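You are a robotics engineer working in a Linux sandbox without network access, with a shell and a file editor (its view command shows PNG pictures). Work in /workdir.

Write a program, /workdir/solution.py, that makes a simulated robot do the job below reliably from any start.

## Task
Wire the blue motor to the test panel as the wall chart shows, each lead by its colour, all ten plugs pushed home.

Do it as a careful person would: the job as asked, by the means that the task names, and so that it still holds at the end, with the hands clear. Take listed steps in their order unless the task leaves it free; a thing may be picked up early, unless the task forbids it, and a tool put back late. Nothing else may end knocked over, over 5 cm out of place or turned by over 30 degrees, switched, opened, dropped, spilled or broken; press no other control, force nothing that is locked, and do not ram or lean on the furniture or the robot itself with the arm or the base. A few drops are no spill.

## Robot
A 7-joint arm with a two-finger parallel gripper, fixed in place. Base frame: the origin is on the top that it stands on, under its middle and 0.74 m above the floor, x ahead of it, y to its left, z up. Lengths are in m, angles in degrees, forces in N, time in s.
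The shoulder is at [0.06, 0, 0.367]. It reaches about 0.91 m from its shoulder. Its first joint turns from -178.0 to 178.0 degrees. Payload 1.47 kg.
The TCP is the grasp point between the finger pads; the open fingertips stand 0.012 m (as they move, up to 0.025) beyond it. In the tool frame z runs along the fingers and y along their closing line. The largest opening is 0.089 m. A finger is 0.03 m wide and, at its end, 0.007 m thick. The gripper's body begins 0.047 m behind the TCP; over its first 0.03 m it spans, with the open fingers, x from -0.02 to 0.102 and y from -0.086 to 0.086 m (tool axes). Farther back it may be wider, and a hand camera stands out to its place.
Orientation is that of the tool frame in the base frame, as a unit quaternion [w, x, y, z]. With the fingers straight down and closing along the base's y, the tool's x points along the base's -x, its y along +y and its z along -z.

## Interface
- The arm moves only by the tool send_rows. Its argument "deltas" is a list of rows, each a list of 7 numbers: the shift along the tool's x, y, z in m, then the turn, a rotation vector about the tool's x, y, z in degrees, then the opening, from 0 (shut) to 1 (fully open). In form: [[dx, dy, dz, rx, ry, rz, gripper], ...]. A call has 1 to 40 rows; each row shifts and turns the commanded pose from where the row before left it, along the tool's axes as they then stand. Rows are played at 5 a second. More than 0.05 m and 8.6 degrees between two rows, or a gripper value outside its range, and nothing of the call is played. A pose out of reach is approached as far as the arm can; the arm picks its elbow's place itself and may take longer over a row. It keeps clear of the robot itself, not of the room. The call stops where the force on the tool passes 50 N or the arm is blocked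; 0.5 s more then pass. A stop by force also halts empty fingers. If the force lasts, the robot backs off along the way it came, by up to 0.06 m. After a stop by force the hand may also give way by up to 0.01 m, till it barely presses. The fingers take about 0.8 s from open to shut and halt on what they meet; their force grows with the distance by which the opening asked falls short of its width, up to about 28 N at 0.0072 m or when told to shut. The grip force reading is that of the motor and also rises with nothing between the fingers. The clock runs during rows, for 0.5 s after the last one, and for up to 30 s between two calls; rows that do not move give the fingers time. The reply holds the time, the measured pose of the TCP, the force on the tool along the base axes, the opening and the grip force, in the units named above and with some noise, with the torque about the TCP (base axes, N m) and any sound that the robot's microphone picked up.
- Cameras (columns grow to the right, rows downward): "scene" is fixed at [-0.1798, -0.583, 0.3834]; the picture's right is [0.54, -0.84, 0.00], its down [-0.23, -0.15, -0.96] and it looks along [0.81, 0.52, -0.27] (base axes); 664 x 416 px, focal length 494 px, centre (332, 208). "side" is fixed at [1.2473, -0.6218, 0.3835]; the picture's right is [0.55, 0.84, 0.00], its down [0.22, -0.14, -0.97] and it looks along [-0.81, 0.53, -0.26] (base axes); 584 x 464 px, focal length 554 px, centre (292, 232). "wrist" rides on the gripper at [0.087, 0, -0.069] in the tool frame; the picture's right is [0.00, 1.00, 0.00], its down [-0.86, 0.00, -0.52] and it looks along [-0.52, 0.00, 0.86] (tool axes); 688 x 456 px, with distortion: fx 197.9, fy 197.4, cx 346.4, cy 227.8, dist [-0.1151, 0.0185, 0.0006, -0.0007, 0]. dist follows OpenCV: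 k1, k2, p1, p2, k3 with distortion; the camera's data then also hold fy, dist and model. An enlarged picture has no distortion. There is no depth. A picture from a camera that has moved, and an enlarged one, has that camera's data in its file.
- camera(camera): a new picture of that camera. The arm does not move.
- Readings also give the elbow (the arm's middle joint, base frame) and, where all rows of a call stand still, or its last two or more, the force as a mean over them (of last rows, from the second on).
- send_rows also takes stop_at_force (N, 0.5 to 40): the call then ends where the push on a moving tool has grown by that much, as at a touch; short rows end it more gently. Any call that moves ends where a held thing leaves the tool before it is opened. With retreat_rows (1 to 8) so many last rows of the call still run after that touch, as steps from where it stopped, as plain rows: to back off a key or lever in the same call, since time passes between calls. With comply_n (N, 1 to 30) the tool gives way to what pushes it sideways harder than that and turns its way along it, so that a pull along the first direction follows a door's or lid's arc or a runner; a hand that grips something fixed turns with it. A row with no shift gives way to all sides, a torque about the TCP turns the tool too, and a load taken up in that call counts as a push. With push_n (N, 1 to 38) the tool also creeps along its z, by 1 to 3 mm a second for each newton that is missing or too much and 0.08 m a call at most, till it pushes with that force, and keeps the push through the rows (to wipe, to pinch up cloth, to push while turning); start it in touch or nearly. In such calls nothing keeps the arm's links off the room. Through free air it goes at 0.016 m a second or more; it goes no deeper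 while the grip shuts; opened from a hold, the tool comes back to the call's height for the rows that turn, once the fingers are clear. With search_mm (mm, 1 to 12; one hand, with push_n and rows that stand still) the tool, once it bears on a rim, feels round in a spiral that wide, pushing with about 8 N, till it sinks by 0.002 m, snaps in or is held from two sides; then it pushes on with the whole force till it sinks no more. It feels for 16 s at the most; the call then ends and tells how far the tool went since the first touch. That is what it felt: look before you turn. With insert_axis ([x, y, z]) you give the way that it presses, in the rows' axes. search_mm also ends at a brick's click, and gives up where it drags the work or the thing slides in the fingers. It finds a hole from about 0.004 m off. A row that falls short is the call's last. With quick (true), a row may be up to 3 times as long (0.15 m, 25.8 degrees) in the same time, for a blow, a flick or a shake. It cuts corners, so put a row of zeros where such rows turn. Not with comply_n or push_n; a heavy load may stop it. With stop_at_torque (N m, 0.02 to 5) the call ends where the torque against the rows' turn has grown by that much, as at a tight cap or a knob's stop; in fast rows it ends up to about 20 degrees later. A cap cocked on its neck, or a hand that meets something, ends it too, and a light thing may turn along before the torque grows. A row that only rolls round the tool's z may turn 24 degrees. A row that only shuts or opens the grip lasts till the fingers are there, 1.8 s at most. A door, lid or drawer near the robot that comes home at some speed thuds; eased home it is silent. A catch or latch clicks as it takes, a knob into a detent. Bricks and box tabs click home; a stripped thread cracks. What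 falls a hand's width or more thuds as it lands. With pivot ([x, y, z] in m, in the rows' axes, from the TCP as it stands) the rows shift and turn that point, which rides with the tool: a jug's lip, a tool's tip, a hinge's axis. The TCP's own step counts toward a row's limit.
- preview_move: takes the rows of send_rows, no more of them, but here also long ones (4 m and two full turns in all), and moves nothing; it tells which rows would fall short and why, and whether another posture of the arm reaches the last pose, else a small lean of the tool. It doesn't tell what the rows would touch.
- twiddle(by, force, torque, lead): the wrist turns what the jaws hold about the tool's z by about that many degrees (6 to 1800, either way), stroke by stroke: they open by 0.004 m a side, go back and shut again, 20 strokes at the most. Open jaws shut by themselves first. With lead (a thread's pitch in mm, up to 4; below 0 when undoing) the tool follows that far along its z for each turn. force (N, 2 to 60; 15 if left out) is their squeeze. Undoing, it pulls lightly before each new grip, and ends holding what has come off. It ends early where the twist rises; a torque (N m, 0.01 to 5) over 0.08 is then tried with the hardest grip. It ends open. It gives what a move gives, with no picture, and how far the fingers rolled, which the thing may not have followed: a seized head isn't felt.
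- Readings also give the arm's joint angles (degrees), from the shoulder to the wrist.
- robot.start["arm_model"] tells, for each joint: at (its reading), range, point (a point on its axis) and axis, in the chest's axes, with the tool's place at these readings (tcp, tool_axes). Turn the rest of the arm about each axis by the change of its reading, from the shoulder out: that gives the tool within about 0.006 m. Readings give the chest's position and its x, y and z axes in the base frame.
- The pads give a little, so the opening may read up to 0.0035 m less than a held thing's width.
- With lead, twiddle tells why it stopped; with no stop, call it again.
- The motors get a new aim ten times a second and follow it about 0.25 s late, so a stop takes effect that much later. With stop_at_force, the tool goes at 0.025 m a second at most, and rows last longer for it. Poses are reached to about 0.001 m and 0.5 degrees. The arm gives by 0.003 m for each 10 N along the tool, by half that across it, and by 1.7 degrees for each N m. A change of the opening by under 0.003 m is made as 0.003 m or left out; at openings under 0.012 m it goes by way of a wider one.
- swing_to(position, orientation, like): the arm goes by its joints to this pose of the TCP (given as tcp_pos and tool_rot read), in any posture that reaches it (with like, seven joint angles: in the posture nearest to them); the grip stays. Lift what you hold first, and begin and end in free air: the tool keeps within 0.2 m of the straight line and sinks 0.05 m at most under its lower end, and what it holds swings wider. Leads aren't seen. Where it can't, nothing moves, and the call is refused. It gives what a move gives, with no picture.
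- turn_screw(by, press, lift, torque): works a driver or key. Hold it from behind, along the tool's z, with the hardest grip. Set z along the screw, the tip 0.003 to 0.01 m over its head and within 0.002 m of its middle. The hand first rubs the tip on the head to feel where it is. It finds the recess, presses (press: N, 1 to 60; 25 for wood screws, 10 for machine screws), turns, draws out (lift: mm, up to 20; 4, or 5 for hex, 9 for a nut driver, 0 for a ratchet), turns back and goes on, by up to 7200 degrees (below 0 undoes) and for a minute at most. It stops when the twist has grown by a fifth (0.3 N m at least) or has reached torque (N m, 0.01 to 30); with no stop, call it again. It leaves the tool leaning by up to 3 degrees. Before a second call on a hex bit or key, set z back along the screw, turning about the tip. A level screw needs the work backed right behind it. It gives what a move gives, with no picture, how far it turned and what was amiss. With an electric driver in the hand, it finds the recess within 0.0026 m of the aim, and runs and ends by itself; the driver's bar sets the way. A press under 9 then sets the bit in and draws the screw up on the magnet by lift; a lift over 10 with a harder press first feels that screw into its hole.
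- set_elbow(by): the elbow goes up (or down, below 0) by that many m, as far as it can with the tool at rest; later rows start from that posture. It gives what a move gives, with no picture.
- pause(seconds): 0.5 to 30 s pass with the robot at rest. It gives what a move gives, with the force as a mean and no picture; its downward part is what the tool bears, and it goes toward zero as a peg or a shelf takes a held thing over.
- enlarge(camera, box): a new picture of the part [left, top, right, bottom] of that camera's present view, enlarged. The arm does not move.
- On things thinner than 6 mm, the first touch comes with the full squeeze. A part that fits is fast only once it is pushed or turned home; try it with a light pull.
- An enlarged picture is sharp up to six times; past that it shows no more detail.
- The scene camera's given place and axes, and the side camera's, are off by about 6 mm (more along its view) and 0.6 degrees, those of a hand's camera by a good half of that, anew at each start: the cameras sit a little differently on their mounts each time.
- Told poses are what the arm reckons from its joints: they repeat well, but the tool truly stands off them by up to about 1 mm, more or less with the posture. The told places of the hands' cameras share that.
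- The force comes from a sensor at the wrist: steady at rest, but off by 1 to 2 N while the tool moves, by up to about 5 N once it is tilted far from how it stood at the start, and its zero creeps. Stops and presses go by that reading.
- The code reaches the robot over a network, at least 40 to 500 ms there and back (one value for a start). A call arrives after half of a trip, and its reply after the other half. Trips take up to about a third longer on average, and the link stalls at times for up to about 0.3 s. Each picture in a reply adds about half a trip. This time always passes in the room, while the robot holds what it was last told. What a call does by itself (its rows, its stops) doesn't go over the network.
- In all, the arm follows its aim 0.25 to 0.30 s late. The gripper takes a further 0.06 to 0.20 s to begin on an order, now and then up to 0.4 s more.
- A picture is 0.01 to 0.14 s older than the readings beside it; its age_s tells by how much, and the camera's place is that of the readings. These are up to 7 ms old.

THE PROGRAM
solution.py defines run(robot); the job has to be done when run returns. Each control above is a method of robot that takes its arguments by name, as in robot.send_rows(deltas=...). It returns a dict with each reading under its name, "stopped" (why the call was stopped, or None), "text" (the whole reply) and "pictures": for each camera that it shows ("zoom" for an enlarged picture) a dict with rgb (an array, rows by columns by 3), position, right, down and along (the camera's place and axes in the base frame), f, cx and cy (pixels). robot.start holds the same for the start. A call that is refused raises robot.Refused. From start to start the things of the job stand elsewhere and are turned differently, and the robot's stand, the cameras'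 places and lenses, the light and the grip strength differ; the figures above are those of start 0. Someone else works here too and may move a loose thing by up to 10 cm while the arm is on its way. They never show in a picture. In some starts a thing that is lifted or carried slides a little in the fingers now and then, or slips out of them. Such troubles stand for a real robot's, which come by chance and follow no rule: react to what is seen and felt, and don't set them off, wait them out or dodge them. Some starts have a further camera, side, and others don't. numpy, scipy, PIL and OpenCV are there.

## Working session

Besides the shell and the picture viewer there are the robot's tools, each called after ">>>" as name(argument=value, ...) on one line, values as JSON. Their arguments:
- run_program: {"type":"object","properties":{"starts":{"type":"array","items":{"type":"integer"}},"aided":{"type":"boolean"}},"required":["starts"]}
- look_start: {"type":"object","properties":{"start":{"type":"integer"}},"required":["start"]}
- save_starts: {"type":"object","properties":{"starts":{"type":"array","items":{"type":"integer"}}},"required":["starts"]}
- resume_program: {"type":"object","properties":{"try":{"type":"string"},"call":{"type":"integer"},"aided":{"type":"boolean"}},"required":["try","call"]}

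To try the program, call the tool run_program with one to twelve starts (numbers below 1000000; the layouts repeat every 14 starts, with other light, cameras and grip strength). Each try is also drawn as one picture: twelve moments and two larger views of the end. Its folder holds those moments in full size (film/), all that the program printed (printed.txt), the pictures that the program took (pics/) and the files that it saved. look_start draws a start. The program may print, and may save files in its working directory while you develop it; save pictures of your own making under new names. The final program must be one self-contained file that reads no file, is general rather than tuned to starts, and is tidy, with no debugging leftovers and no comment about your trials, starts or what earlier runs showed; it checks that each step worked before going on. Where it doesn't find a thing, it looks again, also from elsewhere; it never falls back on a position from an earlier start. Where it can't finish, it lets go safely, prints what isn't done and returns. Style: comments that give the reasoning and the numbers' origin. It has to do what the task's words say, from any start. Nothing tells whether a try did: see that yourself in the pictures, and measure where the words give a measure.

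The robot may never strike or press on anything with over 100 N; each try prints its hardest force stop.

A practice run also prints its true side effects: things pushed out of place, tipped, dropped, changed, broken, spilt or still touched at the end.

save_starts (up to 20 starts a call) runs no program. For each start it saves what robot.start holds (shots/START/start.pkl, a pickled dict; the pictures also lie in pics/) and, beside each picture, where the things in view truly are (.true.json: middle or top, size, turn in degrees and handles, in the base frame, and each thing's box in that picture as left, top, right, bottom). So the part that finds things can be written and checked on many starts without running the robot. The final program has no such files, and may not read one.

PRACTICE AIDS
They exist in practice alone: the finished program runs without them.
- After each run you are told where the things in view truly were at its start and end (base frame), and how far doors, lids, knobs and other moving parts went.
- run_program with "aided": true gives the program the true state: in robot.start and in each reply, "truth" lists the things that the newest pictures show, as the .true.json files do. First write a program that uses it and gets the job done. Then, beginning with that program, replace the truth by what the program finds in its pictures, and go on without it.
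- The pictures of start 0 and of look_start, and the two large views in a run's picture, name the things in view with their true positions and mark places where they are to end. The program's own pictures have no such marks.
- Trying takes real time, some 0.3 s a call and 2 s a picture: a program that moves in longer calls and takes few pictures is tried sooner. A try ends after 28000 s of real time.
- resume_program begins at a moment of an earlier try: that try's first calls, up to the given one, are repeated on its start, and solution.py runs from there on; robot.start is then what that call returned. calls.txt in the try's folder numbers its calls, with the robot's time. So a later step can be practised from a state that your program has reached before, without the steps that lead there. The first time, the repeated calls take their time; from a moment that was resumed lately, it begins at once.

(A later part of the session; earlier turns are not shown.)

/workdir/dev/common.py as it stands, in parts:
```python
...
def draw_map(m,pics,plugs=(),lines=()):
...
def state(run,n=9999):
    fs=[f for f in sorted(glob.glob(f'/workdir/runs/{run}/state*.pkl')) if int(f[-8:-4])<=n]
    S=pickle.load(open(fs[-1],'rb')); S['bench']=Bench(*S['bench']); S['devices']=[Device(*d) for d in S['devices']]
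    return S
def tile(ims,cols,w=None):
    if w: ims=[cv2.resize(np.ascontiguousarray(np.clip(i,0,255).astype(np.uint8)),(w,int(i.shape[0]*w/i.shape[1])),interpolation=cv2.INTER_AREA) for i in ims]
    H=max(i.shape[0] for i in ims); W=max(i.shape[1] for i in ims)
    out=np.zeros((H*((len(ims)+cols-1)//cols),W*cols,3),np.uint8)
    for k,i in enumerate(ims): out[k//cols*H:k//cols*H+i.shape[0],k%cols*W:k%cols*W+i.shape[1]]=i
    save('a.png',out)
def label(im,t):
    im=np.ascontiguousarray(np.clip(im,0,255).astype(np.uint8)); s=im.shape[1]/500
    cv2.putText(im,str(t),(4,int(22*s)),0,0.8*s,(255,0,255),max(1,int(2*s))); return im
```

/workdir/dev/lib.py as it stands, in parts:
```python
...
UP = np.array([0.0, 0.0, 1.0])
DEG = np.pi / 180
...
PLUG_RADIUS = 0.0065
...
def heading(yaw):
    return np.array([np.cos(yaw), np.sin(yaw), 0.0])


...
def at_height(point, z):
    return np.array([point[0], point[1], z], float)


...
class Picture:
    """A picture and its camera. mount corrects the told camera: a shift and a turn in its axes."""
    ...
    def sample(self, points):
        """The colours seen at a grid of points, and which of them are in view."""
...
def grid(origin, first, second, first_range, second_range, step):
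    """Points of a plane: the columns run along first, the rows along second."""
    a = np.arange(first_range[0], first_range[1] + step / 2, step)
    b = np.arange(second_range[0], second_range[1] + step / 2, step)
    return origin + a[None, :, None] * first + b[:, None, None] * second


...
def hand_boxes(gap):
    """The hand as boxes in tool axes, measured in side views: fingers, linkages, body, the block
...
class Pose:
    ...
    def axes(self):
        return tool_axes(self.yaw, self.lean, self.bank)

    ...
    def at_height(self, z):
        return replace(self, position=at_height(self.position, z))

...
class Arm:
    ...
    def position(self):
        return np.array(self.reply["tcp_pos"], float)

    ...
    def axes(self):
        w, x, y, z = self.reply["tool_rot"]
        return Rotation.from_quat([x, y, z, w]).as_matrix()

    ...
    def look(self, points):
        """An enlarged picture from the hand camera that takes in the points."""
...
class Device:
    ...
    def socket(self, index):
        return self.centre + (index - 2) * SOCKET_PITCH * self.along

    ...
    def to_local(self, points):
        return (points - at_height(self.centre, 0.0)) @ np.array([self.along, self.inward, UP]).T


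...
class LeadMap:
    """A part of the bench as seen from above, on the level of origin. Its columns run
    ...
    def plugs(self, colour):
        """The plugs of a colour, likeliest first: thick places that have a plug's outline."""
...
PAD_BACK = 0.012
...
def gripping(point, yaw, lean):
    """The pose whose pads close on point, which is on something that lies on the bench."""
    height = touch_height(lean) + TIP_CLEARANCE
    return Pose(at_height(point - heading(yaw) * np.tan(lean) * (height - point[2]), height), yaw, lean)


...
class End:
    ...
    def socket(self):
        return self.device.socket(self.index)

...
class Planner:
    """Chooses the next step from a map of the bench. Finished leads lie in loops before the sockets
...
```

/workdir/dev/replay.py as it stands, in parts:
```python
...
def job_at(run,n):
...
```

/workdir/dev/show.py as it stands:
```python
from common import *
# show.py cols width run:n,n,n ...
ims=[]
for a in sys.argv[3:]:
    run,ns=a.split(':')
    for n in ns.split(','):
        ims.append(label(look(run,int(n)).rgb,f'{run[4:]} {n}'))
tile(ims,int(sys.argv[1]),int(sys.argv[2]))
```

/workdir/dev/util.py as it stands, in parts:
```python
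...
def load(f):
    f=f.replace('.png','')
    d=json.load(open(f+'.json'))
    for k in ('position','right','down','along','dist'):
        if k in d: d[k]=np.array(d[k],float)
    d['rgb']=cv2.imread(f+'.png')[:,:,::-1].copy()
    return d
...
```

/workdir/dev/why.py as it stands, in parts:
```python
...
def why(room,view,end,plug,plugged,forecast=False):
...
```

View /workdir/v/a.png

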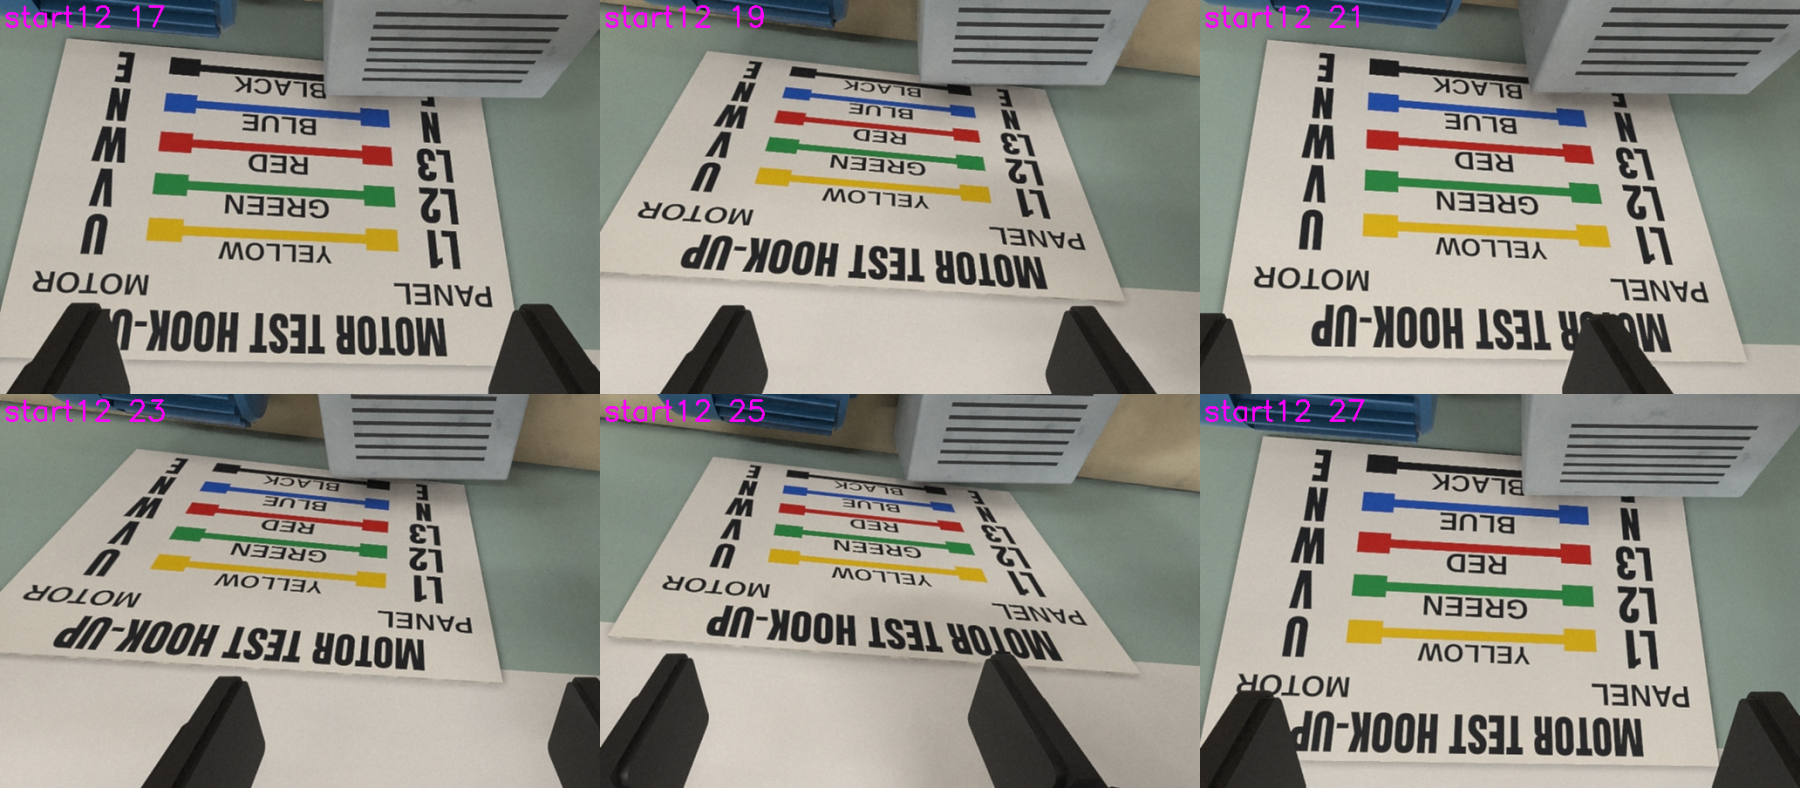

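```bash
cd /workdir && cat > dev/close.py <<'E'
from why import *
# close.py cols width colour run:n,n -> close looks with masks and why
def close_map(job,run,n,colour):
    p=look(run,n); pos,yaw,lean=p.info['pose']
    g=gripping(np.array([-PAD_BACK,0,PLUG_RADIUS]),0.0,lean); point=at_height(pos-heading(yaw)*g.position[0],PLUG_RADIUS)
    return LeadMap([p],job.room.outlines,point,yaw,((-0.065,0.05),(-0.045,0.045)),0.0005),p
if __name__=='__main__':
    ims=[]
    for a in sys.argv[3:]:
        run,colour,ns=a.split(':')
        for n in ns.split(','):
            job,m,pics,k=job_at(run,int(n)); P=Planner(job.room,m,job.leads)
            v,p=close_map(job,run,int(n),colour); plugs=v.plugs(colour)
            lead=[l for l in job.leads if l.colour==colour][0]
            e=min(lead.loose,key=lambda e: np.linalg.norm(e.plug.centre-v.points.mean(axis=(0,1))) if e.plug else 9)
            print(run[4:],n,'survey',why(job.room,m,e,e.plug,P.plugged)); print('     close',why(job.room,v,e,plugs[0] if plugs else None,P.plugged))
            ims.append(label(p.sample(v.points)[0][::-1],f'{run[4:]} {n}')); ims.append(draw_map(v,[p],plugs))
    tile(ims,int(sys.argv[1]),int(sys.argv[2]))
E
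python dev/close.py 6 300 014_start9:blue:157 014_start5:blue:495,546,661 014_start5:red:842; grep -h TROUBLE runs/014_start{1,4,10}/log.txt | cut -c1-100
```

```text
start9 157 survey r0.247 lk0.87 free30 [roll-7 clr29 ik111 bank0 route1] [roll-7 clr30 ik111 bank0 route1]
     close r0.246 lk0.92 free7 [roll-7 clr32 ik111 bank0 route1] [roll-7 clr33 ik111 bank0 route1]
start5 495 survey r0.268 lk0.86 free30 [roll4 clr23 ik111 bank0 route1] [roll4 clr21 ik111 bank0 route1]
     close r0.267 lk0.92 free5 [roll4 clr27 ik111 bank0 route1] [roll4 clr25 ik111 bank0 route1]
start5 546 survey r0.311 lk0.85 free19 [roll-5 clr40 ik111 bank0 route1] [roll-5 clr37 ik111 bank0 route1]
     close r0.310 lk0.92 free5 [roll-7 clr44 ik111 bank0 route1] [roll-7 clr40 ik111 bank0 route1]
start5 661 survey r0.260 lk0.86 free27 [roll2 clr25 ik111 bank0 route1] [roll2 clr32 ik111 bank0 route1]
     close r0.259 lk0.92 free5 [roll1 clr26 ik111 bank0 route1] [roll1 clr36 ik111 bank0 route1]
start5 842 survey r0.666 lk0.74 free30 [roll180 clr142 ik111 bank0 route1] [roll180 clr141 ik111 bank0 route1]
     close r0.668 lk0.89 free4 [roll180 clr145 ik111 bank0 route1] [roll180 clr144 ik111 bank0 route1]
[93 t162] TROUBLE the fingers came down on something
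[294 t538] TROUBLE the fingers came down on something
[339 t621] TROUBLE the fingers stand on something
[351 t646] TROUBLE the fingers came down on something
[363 t671] TROUBLE the fingers came down on something
[375 t696] TROUBLE the fingers came down on something
[403 t749] TROUBLE the fingers came down on something
[415 t774] TROUBLE the fingers came down on something
[461 t863] TROUBLE the fingers came down on something
[705 t1287] TROUBLE the fingers came down on something
[718 t1315] TROUBLE the fingers came down on something
[102 t160] TROUBLE the black plug can't be taken as it lies
[111 t175] TROUBLE the black plug can't be taken as it lies
[172 t284] TROUBLE the black plug can't be taken as it lies
[183 t303] TROUBLE the black plug can't be taken as it lies
[289 t530] TROUBLE the fingers came down on something
[303 t560] TROUBLE the fingers stand on something
[410 t755] TROUBLE the blue plug can't be taken as it lies
[419 t770] TROUBLE the blue plug can't be taken as it lies
```

View /workdir/v/a.png

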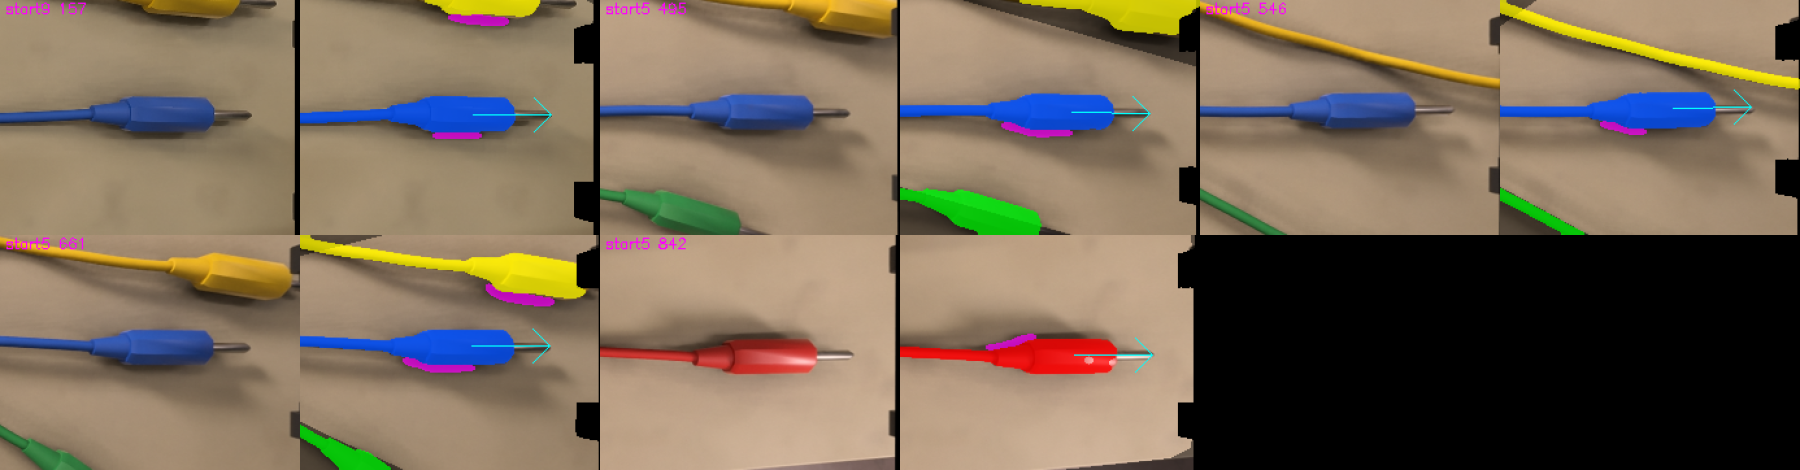

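```bash
cd /workdir && for s in 1 4 10; do echo "== $s"; grep -v "letters\|ring\|\] in \|push\|picked" runs/014_start$s/log.txt | cut -c1-110; done
```

```text
== 1
[19 t16] order ['green', 'blue', 'yellow', 'black', 'red']
[19 t16] green Drag cable [0.577 0.034] [0.   0.05] 0 
[35 t46] green Drag cable [0.46  0.054] [-0.075  0.13 ] 0 
[53 t86] green Drag cable [0.273 0.077] [-0.055  0.095] 0 
[69 t117] green Drag cable [0.22  0.181] [ 0.018 -0.018] 0 
[85 t147] green Drag cable [0.435 0.178] [0.006 0.024] 0 
[93 t162] TROUBLE the fingers came down on something
[99 t177] green Drag cable [0.411 0.194] [-0.006 -0.024] 0 
[117 t213] green Drag cable [0.403 0.171] [0.006 0.024] 0 
[135 t248] green Drag cable [0.39  0.205] [-0.018 -0.018] 0 
[153 t284] green Drag cable [0.241 0.198] [ 0.012 -0.022] 0 
[171 t318] green Drag cable [0.266 0.194] [ 0.013 -0.022] 0 
[189 t353] blue Drag cable [0.728 0.06 ] [-0.075  0.13 ] 0 
[206 t390] blue Drag plug [0.395 0.073] [ 0.013 -0.022] 18 
[223 t421] blue Drag plug [0.416 0.05 ] [0.013 0.022] -11 
[240 t452] blue Drag cable [0.507 0.07 ] [ 0.018 -0.018] 0 
[256 t481] the blue plug at the motor Pick
[287 t527] blue Drag cable [0.658 0.125] [-0.035  0.035] 0 
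[294 t538] TROUBLE the fingers came down on something
[299 t551] blue Drag cable [0.599 0.113] [ 0.    -0.025] 0 
[315 t579] blue Drag cable [0.574 0.104] [-0.006 -0.024] 0 
[331 t608] blue Drag cable [0.651 0.127] [-0.006  0.024] 0 
[339 t621] TROUBLE the fingers stand on something
[344 t635] blue Drag cable [0.631 0.129] [-0.006  0.024] 0 
[351 t646] TROUBLE the fingers came down on something
[356 t659] blue Drag cable [0.631 0.128] [-0.006  0.024] 0 
[363 t671] TROUBLE the fingers came down on something
[368 t684] blue Drag cable [0.631 0.128] [-0.006  0.024] 0 
[375 t696] TROUBLE the fingers came down on something
[380 t709] blue Drag cable [0.611 0.131] [-0.006  0.024] 0 
[397 t740] blue Drag plug [0.731 0.143] [ 0.021 -0.077] -34 
[403 t749] TROUBLE the fingers came down on something
[408 t761] blue Drag cable [0.683 0.149] [ 0.013 -0.048] -27 
[415 t774] TROUBLE the fingers came down on something
[421 t789] yellow Drag cable [0.363 0.086] [-0.025  0.043] 0 
[437 t819] yellow Drag cable [0.676 0.126] [ 0.043 -0.025] -16 
[455 t852] the yellow plug at the panel Pick
[461 t863] TROUBLE the fingers came down on something
[466 t875] the yellow plug at the panel Pick
[501 t924] inspect panel {'green': None, 'blue': None, 'yellow': 3.0, 'black': None, 'red': None}
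[504 t926] yellow Drag cable [0.568 0.122] [ 0.    -0.025] 0 
[521 t958] yellow Drag cable [0.551 0.11 ] [ 0.    -0.025] 0 
[537 t986] yellow Drag cable [0.45  0.096] [0.018 0.018] 0 
[554 t1017] yellow Drag cable [0.477 0.109] [0.018 0.018] 0 
[571 t1047] yellow Drag cable [0.583 0.107] [ 0.    -0.025] 0 
[588 t1078] yellow Drag cable [0.581 0.079] [-0.006  0.024] 0 
[604 t1107] yellow Drag cable [0.622 0.117] [ 0.    -0.025] 0 
[620 t1137] yellow Drag cable [0.538 0.106] [ 0.    -0.025] 0 
[636 t1165] yellow Drag cable [0.549 0.082] [ 0.    -0.025] 0 
[653 t1194] yellow Drag cable [0.569 0.063] [-0.012  0.022] 0 
[669 t1224] the black plug at the panel Pick
[698 t1274] black Drag plug [0.339 0.153] [-0.04  -0.069] 34 
[705 t1287] TROUBLE the fingers came down on something
[711 t1303] black Drag cable [0.386 0.153] [-0.025  0.043] -22 
[718 t1315] TROUBLE the fingers came down on something
[724 t1331] the black plug at the motor Pick
[757 t1381] the red plug at the motor Pick
[793 t1440] the red plug at the panel Pick
[831 t1496] the blue plug at the panel Pick
[866 t1549] the yellow plug at the motor Pick
[896 t1596] the green plug at the panel Pick
[937 t1656] the green plug at the motor Pick
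[969 t1709] inspect panel {'green': 2.5, 'blue': 2.0, 'yellow': 3.0, 'black': 1.5, 'red': 2.5}
[971 t1711] inspect motor {'green': 1.0, 'blue': 1.0, 'yellow': 1.0, 'black': 0.5, 'red': 1.0}
== 4
[20 t20] order ['green', 'black', 'blue', 'yellow', 'red']
[20 t20] yellow Drag plug [0.304 0.273] [ 0.   -0.11] 34 
[37 t56] the green plug at the panel Pick
[66 t102] the green plug at the motor Pick
[98 t154] the black plug at the motor Pick
[102 t160] TROUBLE the black plug can't be taken as it lies
[107 t169] the black plug at the motor Pick
[111 t175] TROUBLE the black plug can't be taken as it lies
[116 t184] black Drag cable [0.218 0.167] [0.025 0.   ] 0 
[136 t219] relocated panel [0.0007 0.0004 0.0619] -0.1
[136 t219] the black plug at the panel Pick
[168 t276] relocated panel [0.     0.0001 0.0619] -0.0
[168 t276] the black plug at the motor Pick
[172 t284] TROUBLE the black plug can't be taken as it lies
[179 t295] relocated panel [-0.0002  0.0001  0.0619] 0.0
[179 t295] the black plug at the motor Pick
[183 t303] TROUBLE the black plug can't be taken as it lies
[190 t314] relocated panel [ 0.0001 -0.0001  0.0619] 0.0
[190 t314] black Drag plug [0.399 0.482] [0.013 0.022] -5 
[209 t349] relocated panel [0.     0.0001 0.0619] -0.1
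[209 t349] the black plug at the motor Pick
[244 t400] relocated panel [-0.     -0.      0.0619] 0.1
[244 t400] the blue plug at the panel Pick
[274 t449] relocated panel [0.0001 0.0001 0.0619] -0.1
[274 t449] the blue plug at the motor Pick
[307 t499] relocated panel [-0.0003 -0.0005  0.0619] 0.0
[307 t499] the yellow plug at the motor Pick
[344 t558] relocated panel [-0.0001  0.0004  0.0619] -0.0
[344 t558] the yellow plug at the panel Pick
[375 t610] relocated panel [ 0.0001 -0.0001  0.0619] 0.1
[375 t610] the red plug at the panel Pick
[405 t661] relocated panel [ 0.     -0.      0.0619] -0.1
[405 t661] the red plug at the motor Pick
[436 t714] inspect panel {'green': 3.0, 'black': 3.5, 'blue': 3.0, 'yellow': 3.0, 'red': 3.0}
[438 t717] inspect motor {'green': 1.0, 'black': 0.0, 'blue': 1.0, 'yellow': 1.5, 'red': 1.0}
[443 t722] relocated panel [ 0.0004 -0.0001  0.0619] 0.0
== 10
[21 t19] order ['green', 'black', 'blue', 'yellow', 'red']
[21 t19] yellow Drag cable [0.623 0.127] [0.077 0.021] 16 
[37 t52] green Drag cable [ 0.579 -0.005] [0.13  0.075] 0 
[53 t86] green Drag cable [0.533 0.025] [0.075 0.13 ] 0 
[69 t121] green Drag plug [0.444 0.037] [-0.145  0.039] -34 
[86 t157] the green plug at the motor Pick
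[123 t219] green Drag plug [0.742 0.094] [ 0.021 -0.077] -34 
[141 t255] the green plug at the panel Pick
[174 t304] black Drag cable [0.759 0.056] [-0.078  0.078] 0 
[192 t344] black Drag cable [0.5   0.113] [0.078 0.078] 0 
[210 t381] black Drag cable [0.497 0.204] [-0.11  0.  ] -15 
[228 t419] black Drag plug [0.329 0.205] [-0.025  0.   ] 1 
[246 t456] the black plug at the motor Pick
[282 t517] black Drag plug [0.748 0.113] [ 0.013 -0.048] -33 
[289 t530] TROUBLE the fingers came down on something
[295 t545] black Drag cable [0.7  0.12] [ 0.018 -0.018] -12 
[303 t560] TROUBLE the fingers stand on something
[309 t577] black Drag plug [0.728 0.117] [ 0.006 -0.024] -19 
[327 t614] black Drag plug [0.761 0.077] [ 0.006 -0.024] -13 
[346 t651] the black plug at the panel Pick
[377 t703] the blue plug at the motor Pick
[406 t748] the blue plug at the panel Pick
[410 t755] TROUBLE the blue plug can't be taken as it lies
[415 t764] the blue plug at the panel Pick
[419 t770] TROUBLE the blue plug can't be taken as it lies
[424 t780] blue Drag cable [0.723 0.116] [-0.006 -0.024] -16 
[442 t815] the blue plug at the panel Pick
[478 t869] the yellow plug at the motor Pick
[513 t929] inspect motor {'green': 0.5, 'black': 1.5, 'blue': 1.5, 'yellow': 5.0, 'red': None}
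[520 t941] boot 0.0115
[533 t960] inspect motor {'green': 1.0, 'black': 1.5, 'blue': 1.5, 'yellow': 1.0, 'red': None}
[536 t962] the yellow plug at the panel Pick
[566 t1013] the red plug at the panel Pick
[602 t1071] the red plug at the motor Pick
[632 t1126] inspect panel {'green': 1.5, 'black': 2.0, 'blue': 1.5, 'yellow': 1.5, 'red': 1.5}
[634 t1128] inspect motor {'green': 0.5, 'black': 1.5, 'blue': 1.5, 'yellow': 1.0, 'red': 2.0}
```

```bash
cd /workdir && python dev/replay.py 4 470 014_start1:19,35,53,69,85,189,206,256,287,351,397,421,504,571,669,698,724,831,866,896 >/dev/null; for n in 93 294 351 403 461 705; do awk -v n=$n '$1>=n-1 && $1<=n' runs/014_start1/trace.txt | sed 's/J \[[^]]*\]//' | cut -c1-190; done
```

```text
92 send_rows {} 2 t 159.9 [0.4363, 0.18, 0.0523] F [0.5, 0.0, 0.8] gap 0.0136    []
93 send_rows {'stop_at_force': 4} 1 t 161.8 [0.436, 0.1789, 0.0298] F [-0.4, 0.3, 1.9] gap 0.0136  STOP stopped in row 1: the force on the tool changed by as much as was asked; the commanded
293 send_rows {} 2 t 536.4 [0.6583, 0.127, 0.0518] F [0.6, 0.5, 0.5] gap 0.0109    []
294 send_rows {'stop_at_force': 4} 1 t 538.4 [0.658, 0.1266, 0.0287] F [0.3, 0.2, 0.4] gap 0.0109  STOP stopped in row 1: the force on the tool changed by as much as was asked; the commanded
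350 send_rows {} 2 t 644.3 [0.6312, 0.1297, 0.0518] F [1.1, 0.4, 0.4] gap 0.0109    []
351 send_rows {'stop_at_force': 4} 1 t 646.2 [0.6311, 0.1297, 0.0293] F [0.4, 0.1, 0.9] gap 0.0109  STOP stopped in row 1: the force on the tool changed by as much as was asked; the commande
402 send_rows {} 2 t 747.2 [0.732, 0.1445, 0.0518] F [0.8, 0.4, 0.0] gap 0.0161    []
403 send_rows {'stop_at_force': 4} 1 t 749.0 [0.7324, 0.1444, 0.0356] F [0.6, 0.9, 0.2] gap 0.0161  STOP stopped in row 1: the force on the tool changed by as much as was asked; the commande
460 send_rows {} 2 t 861.1 [0.7563, 0.0917, 0.0537] F [0.8, 0.7, 0.3] gap 0.0239    []
461 send_rows {'stop_at_force': 4} 1 t 863.0 [0.7563, 0.0922, 0.0278] F [1.3, 0.9, 1.3] gap 0.0236  STOP stopped in row 1: the force on the tool changed by as much as was asked; the commande
704 send_rows {} 2 t 1284.9 [0.3396, 0.1547, 0.0514] F [0.1, 1.0, 0.6] gap 0.0167    []
705 send_rows {'stop_at_force': 4} 1 t 1286.8 [0.3399, 0.1545, 0.0291] F [-0.3, 1.1, 1.4] gap 0.0167  STOP stopped in row 1: the force on the tool changed by as much as was asked; the comman
```

View /workdir/v/a.png

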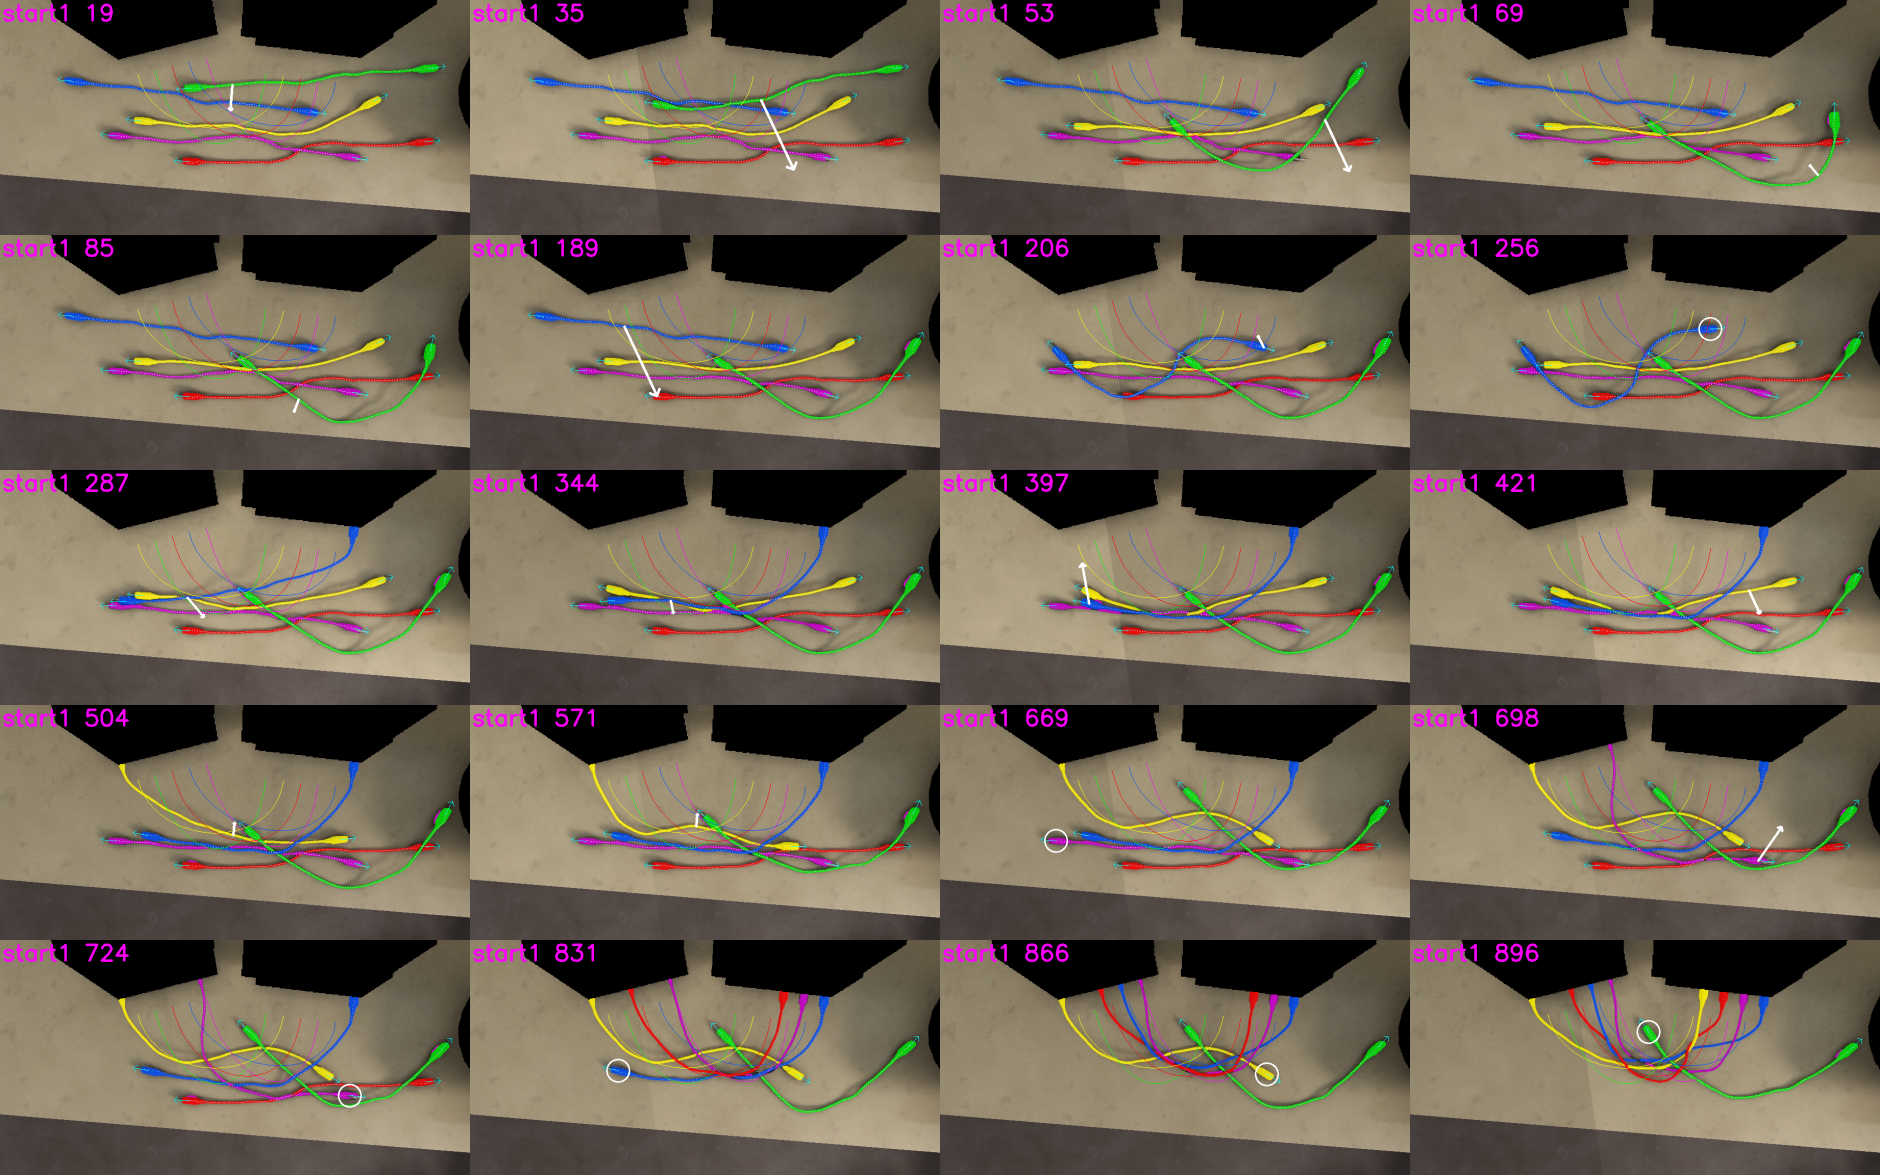

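```bash
cd /workdir
cat > dev/t24.py <<'E'
from why import *
job,m,pics,n=job_at('014_start5',22)
d=job.devices[0]
print('corner',np.round(d.to_local(np.array([0.140,0.217,0.07]))-d.to_local(d.socket(0)),4), 'yaw',d.yaw/DEG)
job2,_,_,_=job_at('013_start5',99); d2=job2.devices[0]; print(np.round(d2.to_local(np.array([0.140,0.217,0.07]))-d2.to_local(d2.socket(0)),4))
# finger profile from a close look (near face x=+0.015)
p=look('014_start5',842); tcp,ax=p.info['tcp'],p.info['axes']; print('gap',p.info['gap'])
S=pickle.load(open('/workdir/shots/5/start.pkl','rb'))
ims=[]
for f in sorted(glob.glob('/workdir/runs/014_start5/look*.pkl'))[:0]: pass
a=job.arm; P=Picture(S['pictures']['wrist'],state('014_start5',22)['mount'])
pts=grid(a.position+0.015*a.axes[:,0],a.axes[:,1],a.axes[:,2],(-0.11,0.11),(-0.08,0.03),0.0002)
im=np.ascontiguousarray(np.clip(P.sample(pts)[0]*2,0,255).astype(np.uint8))
for (x,y,z) in hand_boxes(a.gap)[5:]:
    cv2.rectangle(im,(int((y[0]+0.11)/0.0002),int((z[0]+0.08)/0.0002)),(int((y[1]+0.11)/0.0002),int((z[1]+0.08)/0.0002)),(255,0,0),1)
ims.append(im)
pts=grid(d.socket(0)+0.008*UP,d.along,-d.inward,(-0.11,0.11),(-0.01,0.10),0.0002)
im=np.ascontiguousarray(pics[0].sample(at_height(pts[0,0],0)*0+pts*[1,1,0]+[0,0,0.102])[0].astype(np.uint8))
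c=d.to_local(np.array([0.140,0.217,0.07]))-d.to_local(d.socket(0)); cv2.circle(im,(int((c[0]+0.11)/0.0002),int((-c[1]+0.01)/0.0002)),4,(255,0,0),1); cv2.line(im,(550,0),(550,550),(0,255,0),1)
ims.append(im)
tile(ims,1,1100)
E
python dev/t24.py; python dev/why.py green 014_start5:318,345,379,450
```

```text
corner [-0.01  -0.052  0.008] yaw 128.50819615030937
[-0.01   -0.0516  0.008 ]
gap 0.024
start5 318 the green plug at the panel r0.290 lk0.82 free23 [roll-3 clr0 ik111 bank0 route1] [roll-3 clr0 ik111 bank0 route1] line 69 opts 952 outlook (True, 0.0)
start5 345 the green plug at the panel r0.326 lk0.83 free29 [roll16 clr0 ik111 bank0 route1] [roll16 clr0 ik111 bank0 route1] line 68 opts 218 outlook (True, 0.0)
start5 379 the green plug at the panel r0.313 lk0.85 free25 [roll38 clr0 ik111 bank0 route1] [roll37 clr0 ik111 bank0 route1] line 99 opts 776 outlook (True, 0.0)
start5 450 the green plug at the panel r0.301 lk0.83 free30 [roll26 clr0 ik111 bank0 route1] [roll26 clr0 ik111 bank0 route1] line 79 opts 150 outlook (True, 0.0)
```

View /workdir/v/a.png

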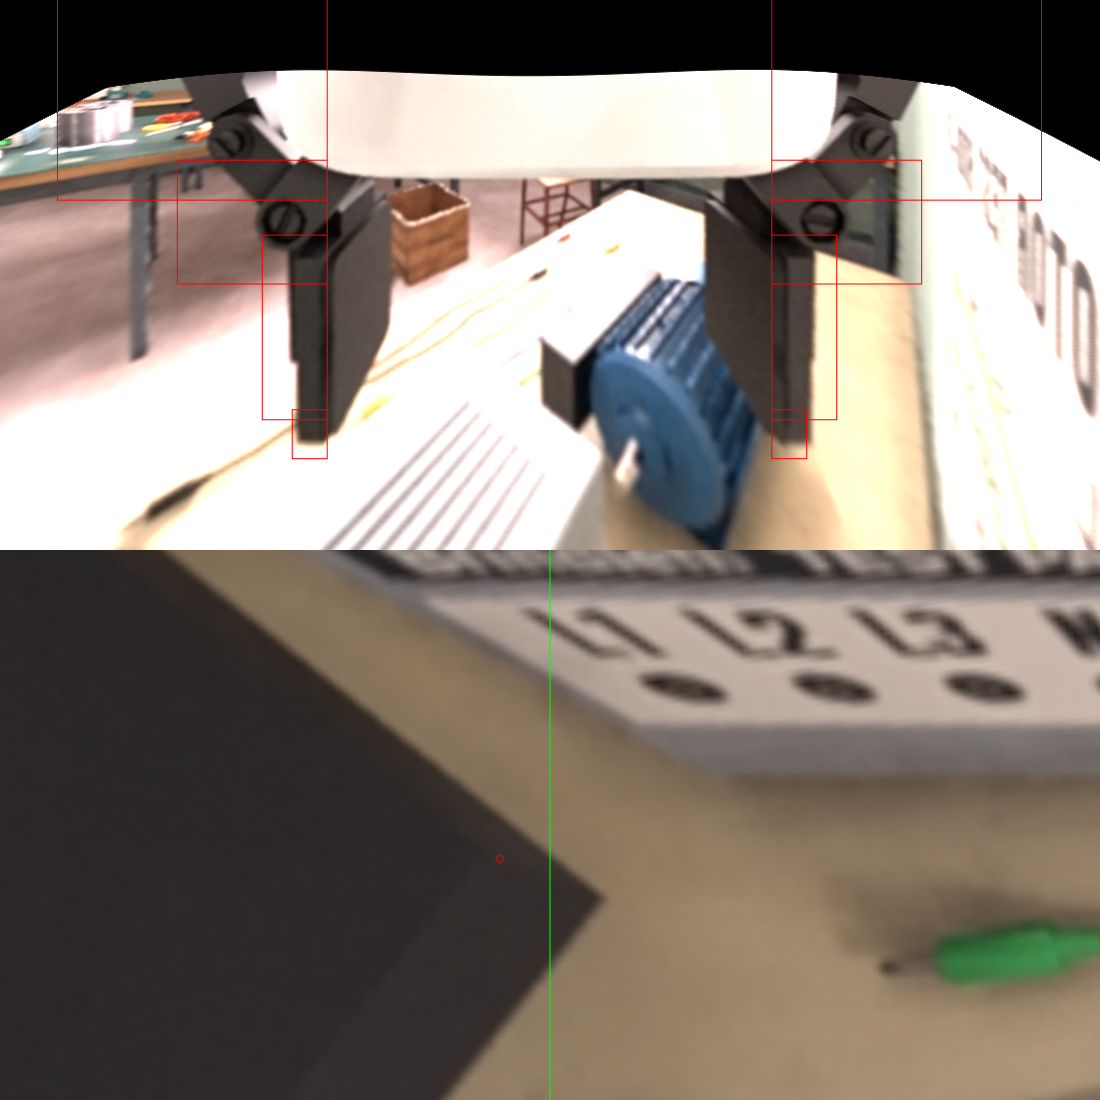

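```bash
cd /workdir && grep -n "push" runs/014_start1/log.txt | sed -n 2p; grep "push False" runs/014_start*/log.txt | cut -c1-260; awk '$1>=484 && $1<=499' runs/014_start1/trace.txt | sed 's/J \[[^]]*\]//' | cut -c1-170; grep letters runs/014_start4/log.txt | grep panel | cut -c1-50 | tr '\n' ';'; python dev/show.py 3 600 014_start4:436,438 014_start1:969 014_start10:513 014_start3:127 014_start4:132
```

```text
105:[496 t914] push False 0.7:7 1.3:9 6.1:6 6.5:8 7.1:10 7.4:14 8.1:16 8.4:18 8.8:20 9.3:23 9.7:26 9.8:28 12.5:27
runs/014_start1/log.txt:[496 t914] push False 0.7:7 1.3:9 6.1:6 6.5:8 7.1:10 7.4:14 8.1:16 8.4:18 8.8:20 9.3:23 9.7:26 9.8:28 12.5:27
runs/014_start10/log.txt:[508 t919] push False 3.0:6 5.5:5 6.0:8 6.8:11 7.4:14 7.8:17 8.4:21 8.6:24 8.8:27 9.7:29 11.5:30 13.4:31
runs/014_start3/log.txt:[122 t198] push False 0.0:6 0.1:9 0.1:11 0.2:14 0.2:16 0.3:19 0.4:22 0.5:24 0.4:26 0.5:28 0.7:31 0.9:32 10.3:25 10.3:28 10.3:30 10.6:33 12.3:33 19.8:28
484 send_rows {} 2 t 901.8 [0.7637, 0.0248, 0.0838] F [-5.1, 5.8, 1.5] gap 0.0127    []
485 send_rows {} 2 t 902.8 [0.764, 0.0243, 0.0839] F [-7.5, 7.3, 2.4] gap 0.0127    []
486 send_rows {} 2 t 903.8 [0.7653, 0.0197, 0.0836] F [-3.4, 5.7, -0.3] gap 0.0127    []
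487 send_rows {} 2 t 904.8 [0.7657, 0.0194, 0.0837] F [-4.5, 7.2, 0.4] gap 0.0127    []
488 send_rows {} 2 t 905.9 [0.7657, 0.0188, 0.084] F [-6.7, 9.2, 1.1] gap 0.0127    []
489 send_rows {} 2 t 906.9 [0.766, 0.0185, 0.0841] F [-11.2, 11.4, 3.5] gap 0.0127    []
490 send_rows {} 2 t 907.9 [0.7662, 0.0179, 0.0843] F [-13.4, 13.2, 4.6] gap 0.0127    []
491 send_rows {} 2 t 908.9 [0.7663, 0.0176, 0.0843] F [-13.5, 14.6, 4.6] gap 0.0127    []
492 send_rows {} 2 t 909.9 [0.7665, 0.0172, 0.0842] F [-15.6, 16.8, 5.9] gap 0.0133    []
493 send_rows {} 2 t 910.9 [0.7667, 0.0168, 0.0843] F [-18.1, 18.7, 6.8] gap 0.0133    []
494 send_rows {} 2 t 911.9 [0.767, 0.0165, 0.0844] F [-21.3, 20.8, 7.7] gap 0.0133    []
495 send_rows {} 2 t 913.0 [0.7671, 0.0164, 0.0844] F [-21.8, 22.7, 7.9] gap 0.0133    []
496 send_rows {} 2 t 914.0 [0.7677, 0.0137, 0.0839] F [-20.5, 22.0, 6.0] gap 0.0133    []
497 send_rows {} 1 t 914.8 [0.7674, 0.0133, 0.0837] F [2.9, -0.1, -3.1] gap 0.0127    []
498 send_rows {} 1 t 916.4 [0.7674, 0.0133, 0.0838] F [0.7, 0.8, 0.5] gap 0.0208    []
499 send_rows {'stop_at_force': 5} 4 t 923.2 [0.7677, 0.0147, 0.2405] F [0.8, 0.8, 0.1] gap 0.0208    []
[20 t20]    letters panel [0.34 0.51];[37 t56]    letters panel [0.43 0.54];[66 t102]    letters panel [0.44 0.53];[98 t154]    letters panel [0.39 0.55];[107 t169]    letters panel [0.52 0.54];[116 t184]    letters panel [0.36 0.54];[134 t217]    letters panel [0.38 0.48];[166 t274]    letters panel [0.17 0.36];[177 t293]    letters panel [0.16 0.38];[188 t312]    letters panel [0.15 0.4 ];[207 t347]    letters panel [0.1  0.37];[242 t398]    letters panel [0.08 0.34];[272 t447]    letters panel [0.04 0.29];[305 t497]    letters panel [0.03 0.31];[342 t556]    letters panel [0.26 0.45];[373 t608]    letters panel [0.14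 0.34];[403 t659]    letters panel [0.16 0.37];[441 t720]    letters panel [0.14 0.36];Traceback (most recent call last):
  File "/workdir/dev/show.py", line 7, in <module>
    ims.append(label(look(run,int(n)).rgb,f'{run[4:]} {n}'))
                     ~~~~^^^^^^^^^^^^
  File "/workdir/dev/common.py", line 28, in look
    d=pickle.load(open(f'/workdir/runs/{run}/look{n:04d}.pkl','rb'))
                  ~~~~^^^^^^^^^^^^^^^^^^^^^^^^^^^^^^^^^^^^^^^^^^^^^
FileNotFoundError: [Errno 2] No such file or directory: '/workdir/runs/014_start4/look0132.pkl'
```

View /workdir/v/a.png

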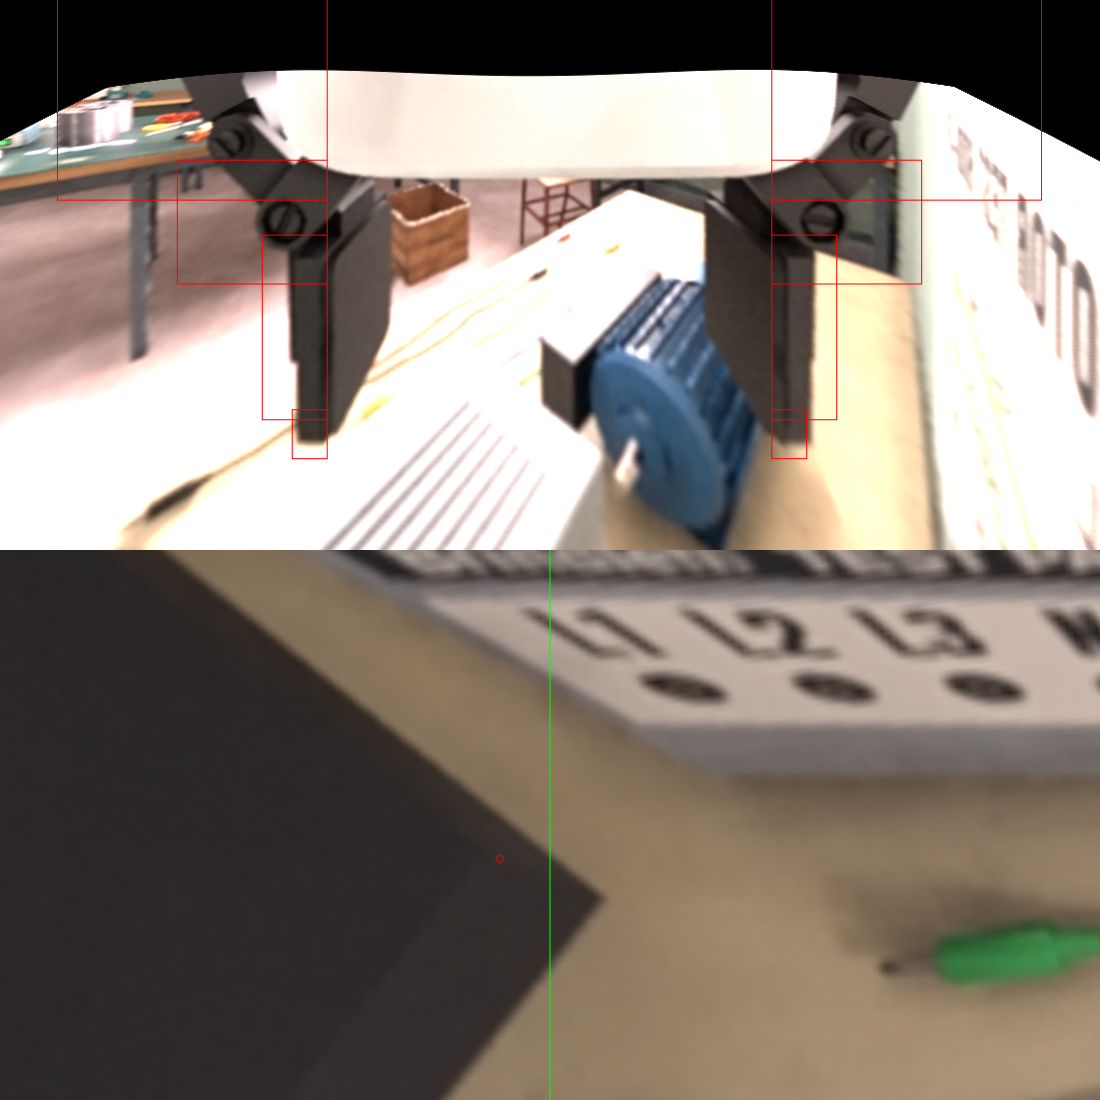

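```bash
cd /workdir && awk '$1>=496 && $1<=499' runs/014_start1/trace.txt | sed 's/.*J \[[^]]*\]//' ; python dev/show.py 3 600 014_start4:436,438 014_start1:969 014_start10:513 014_start3:127 014_start4:133
```

```text
   []
   []
   []
   []
```

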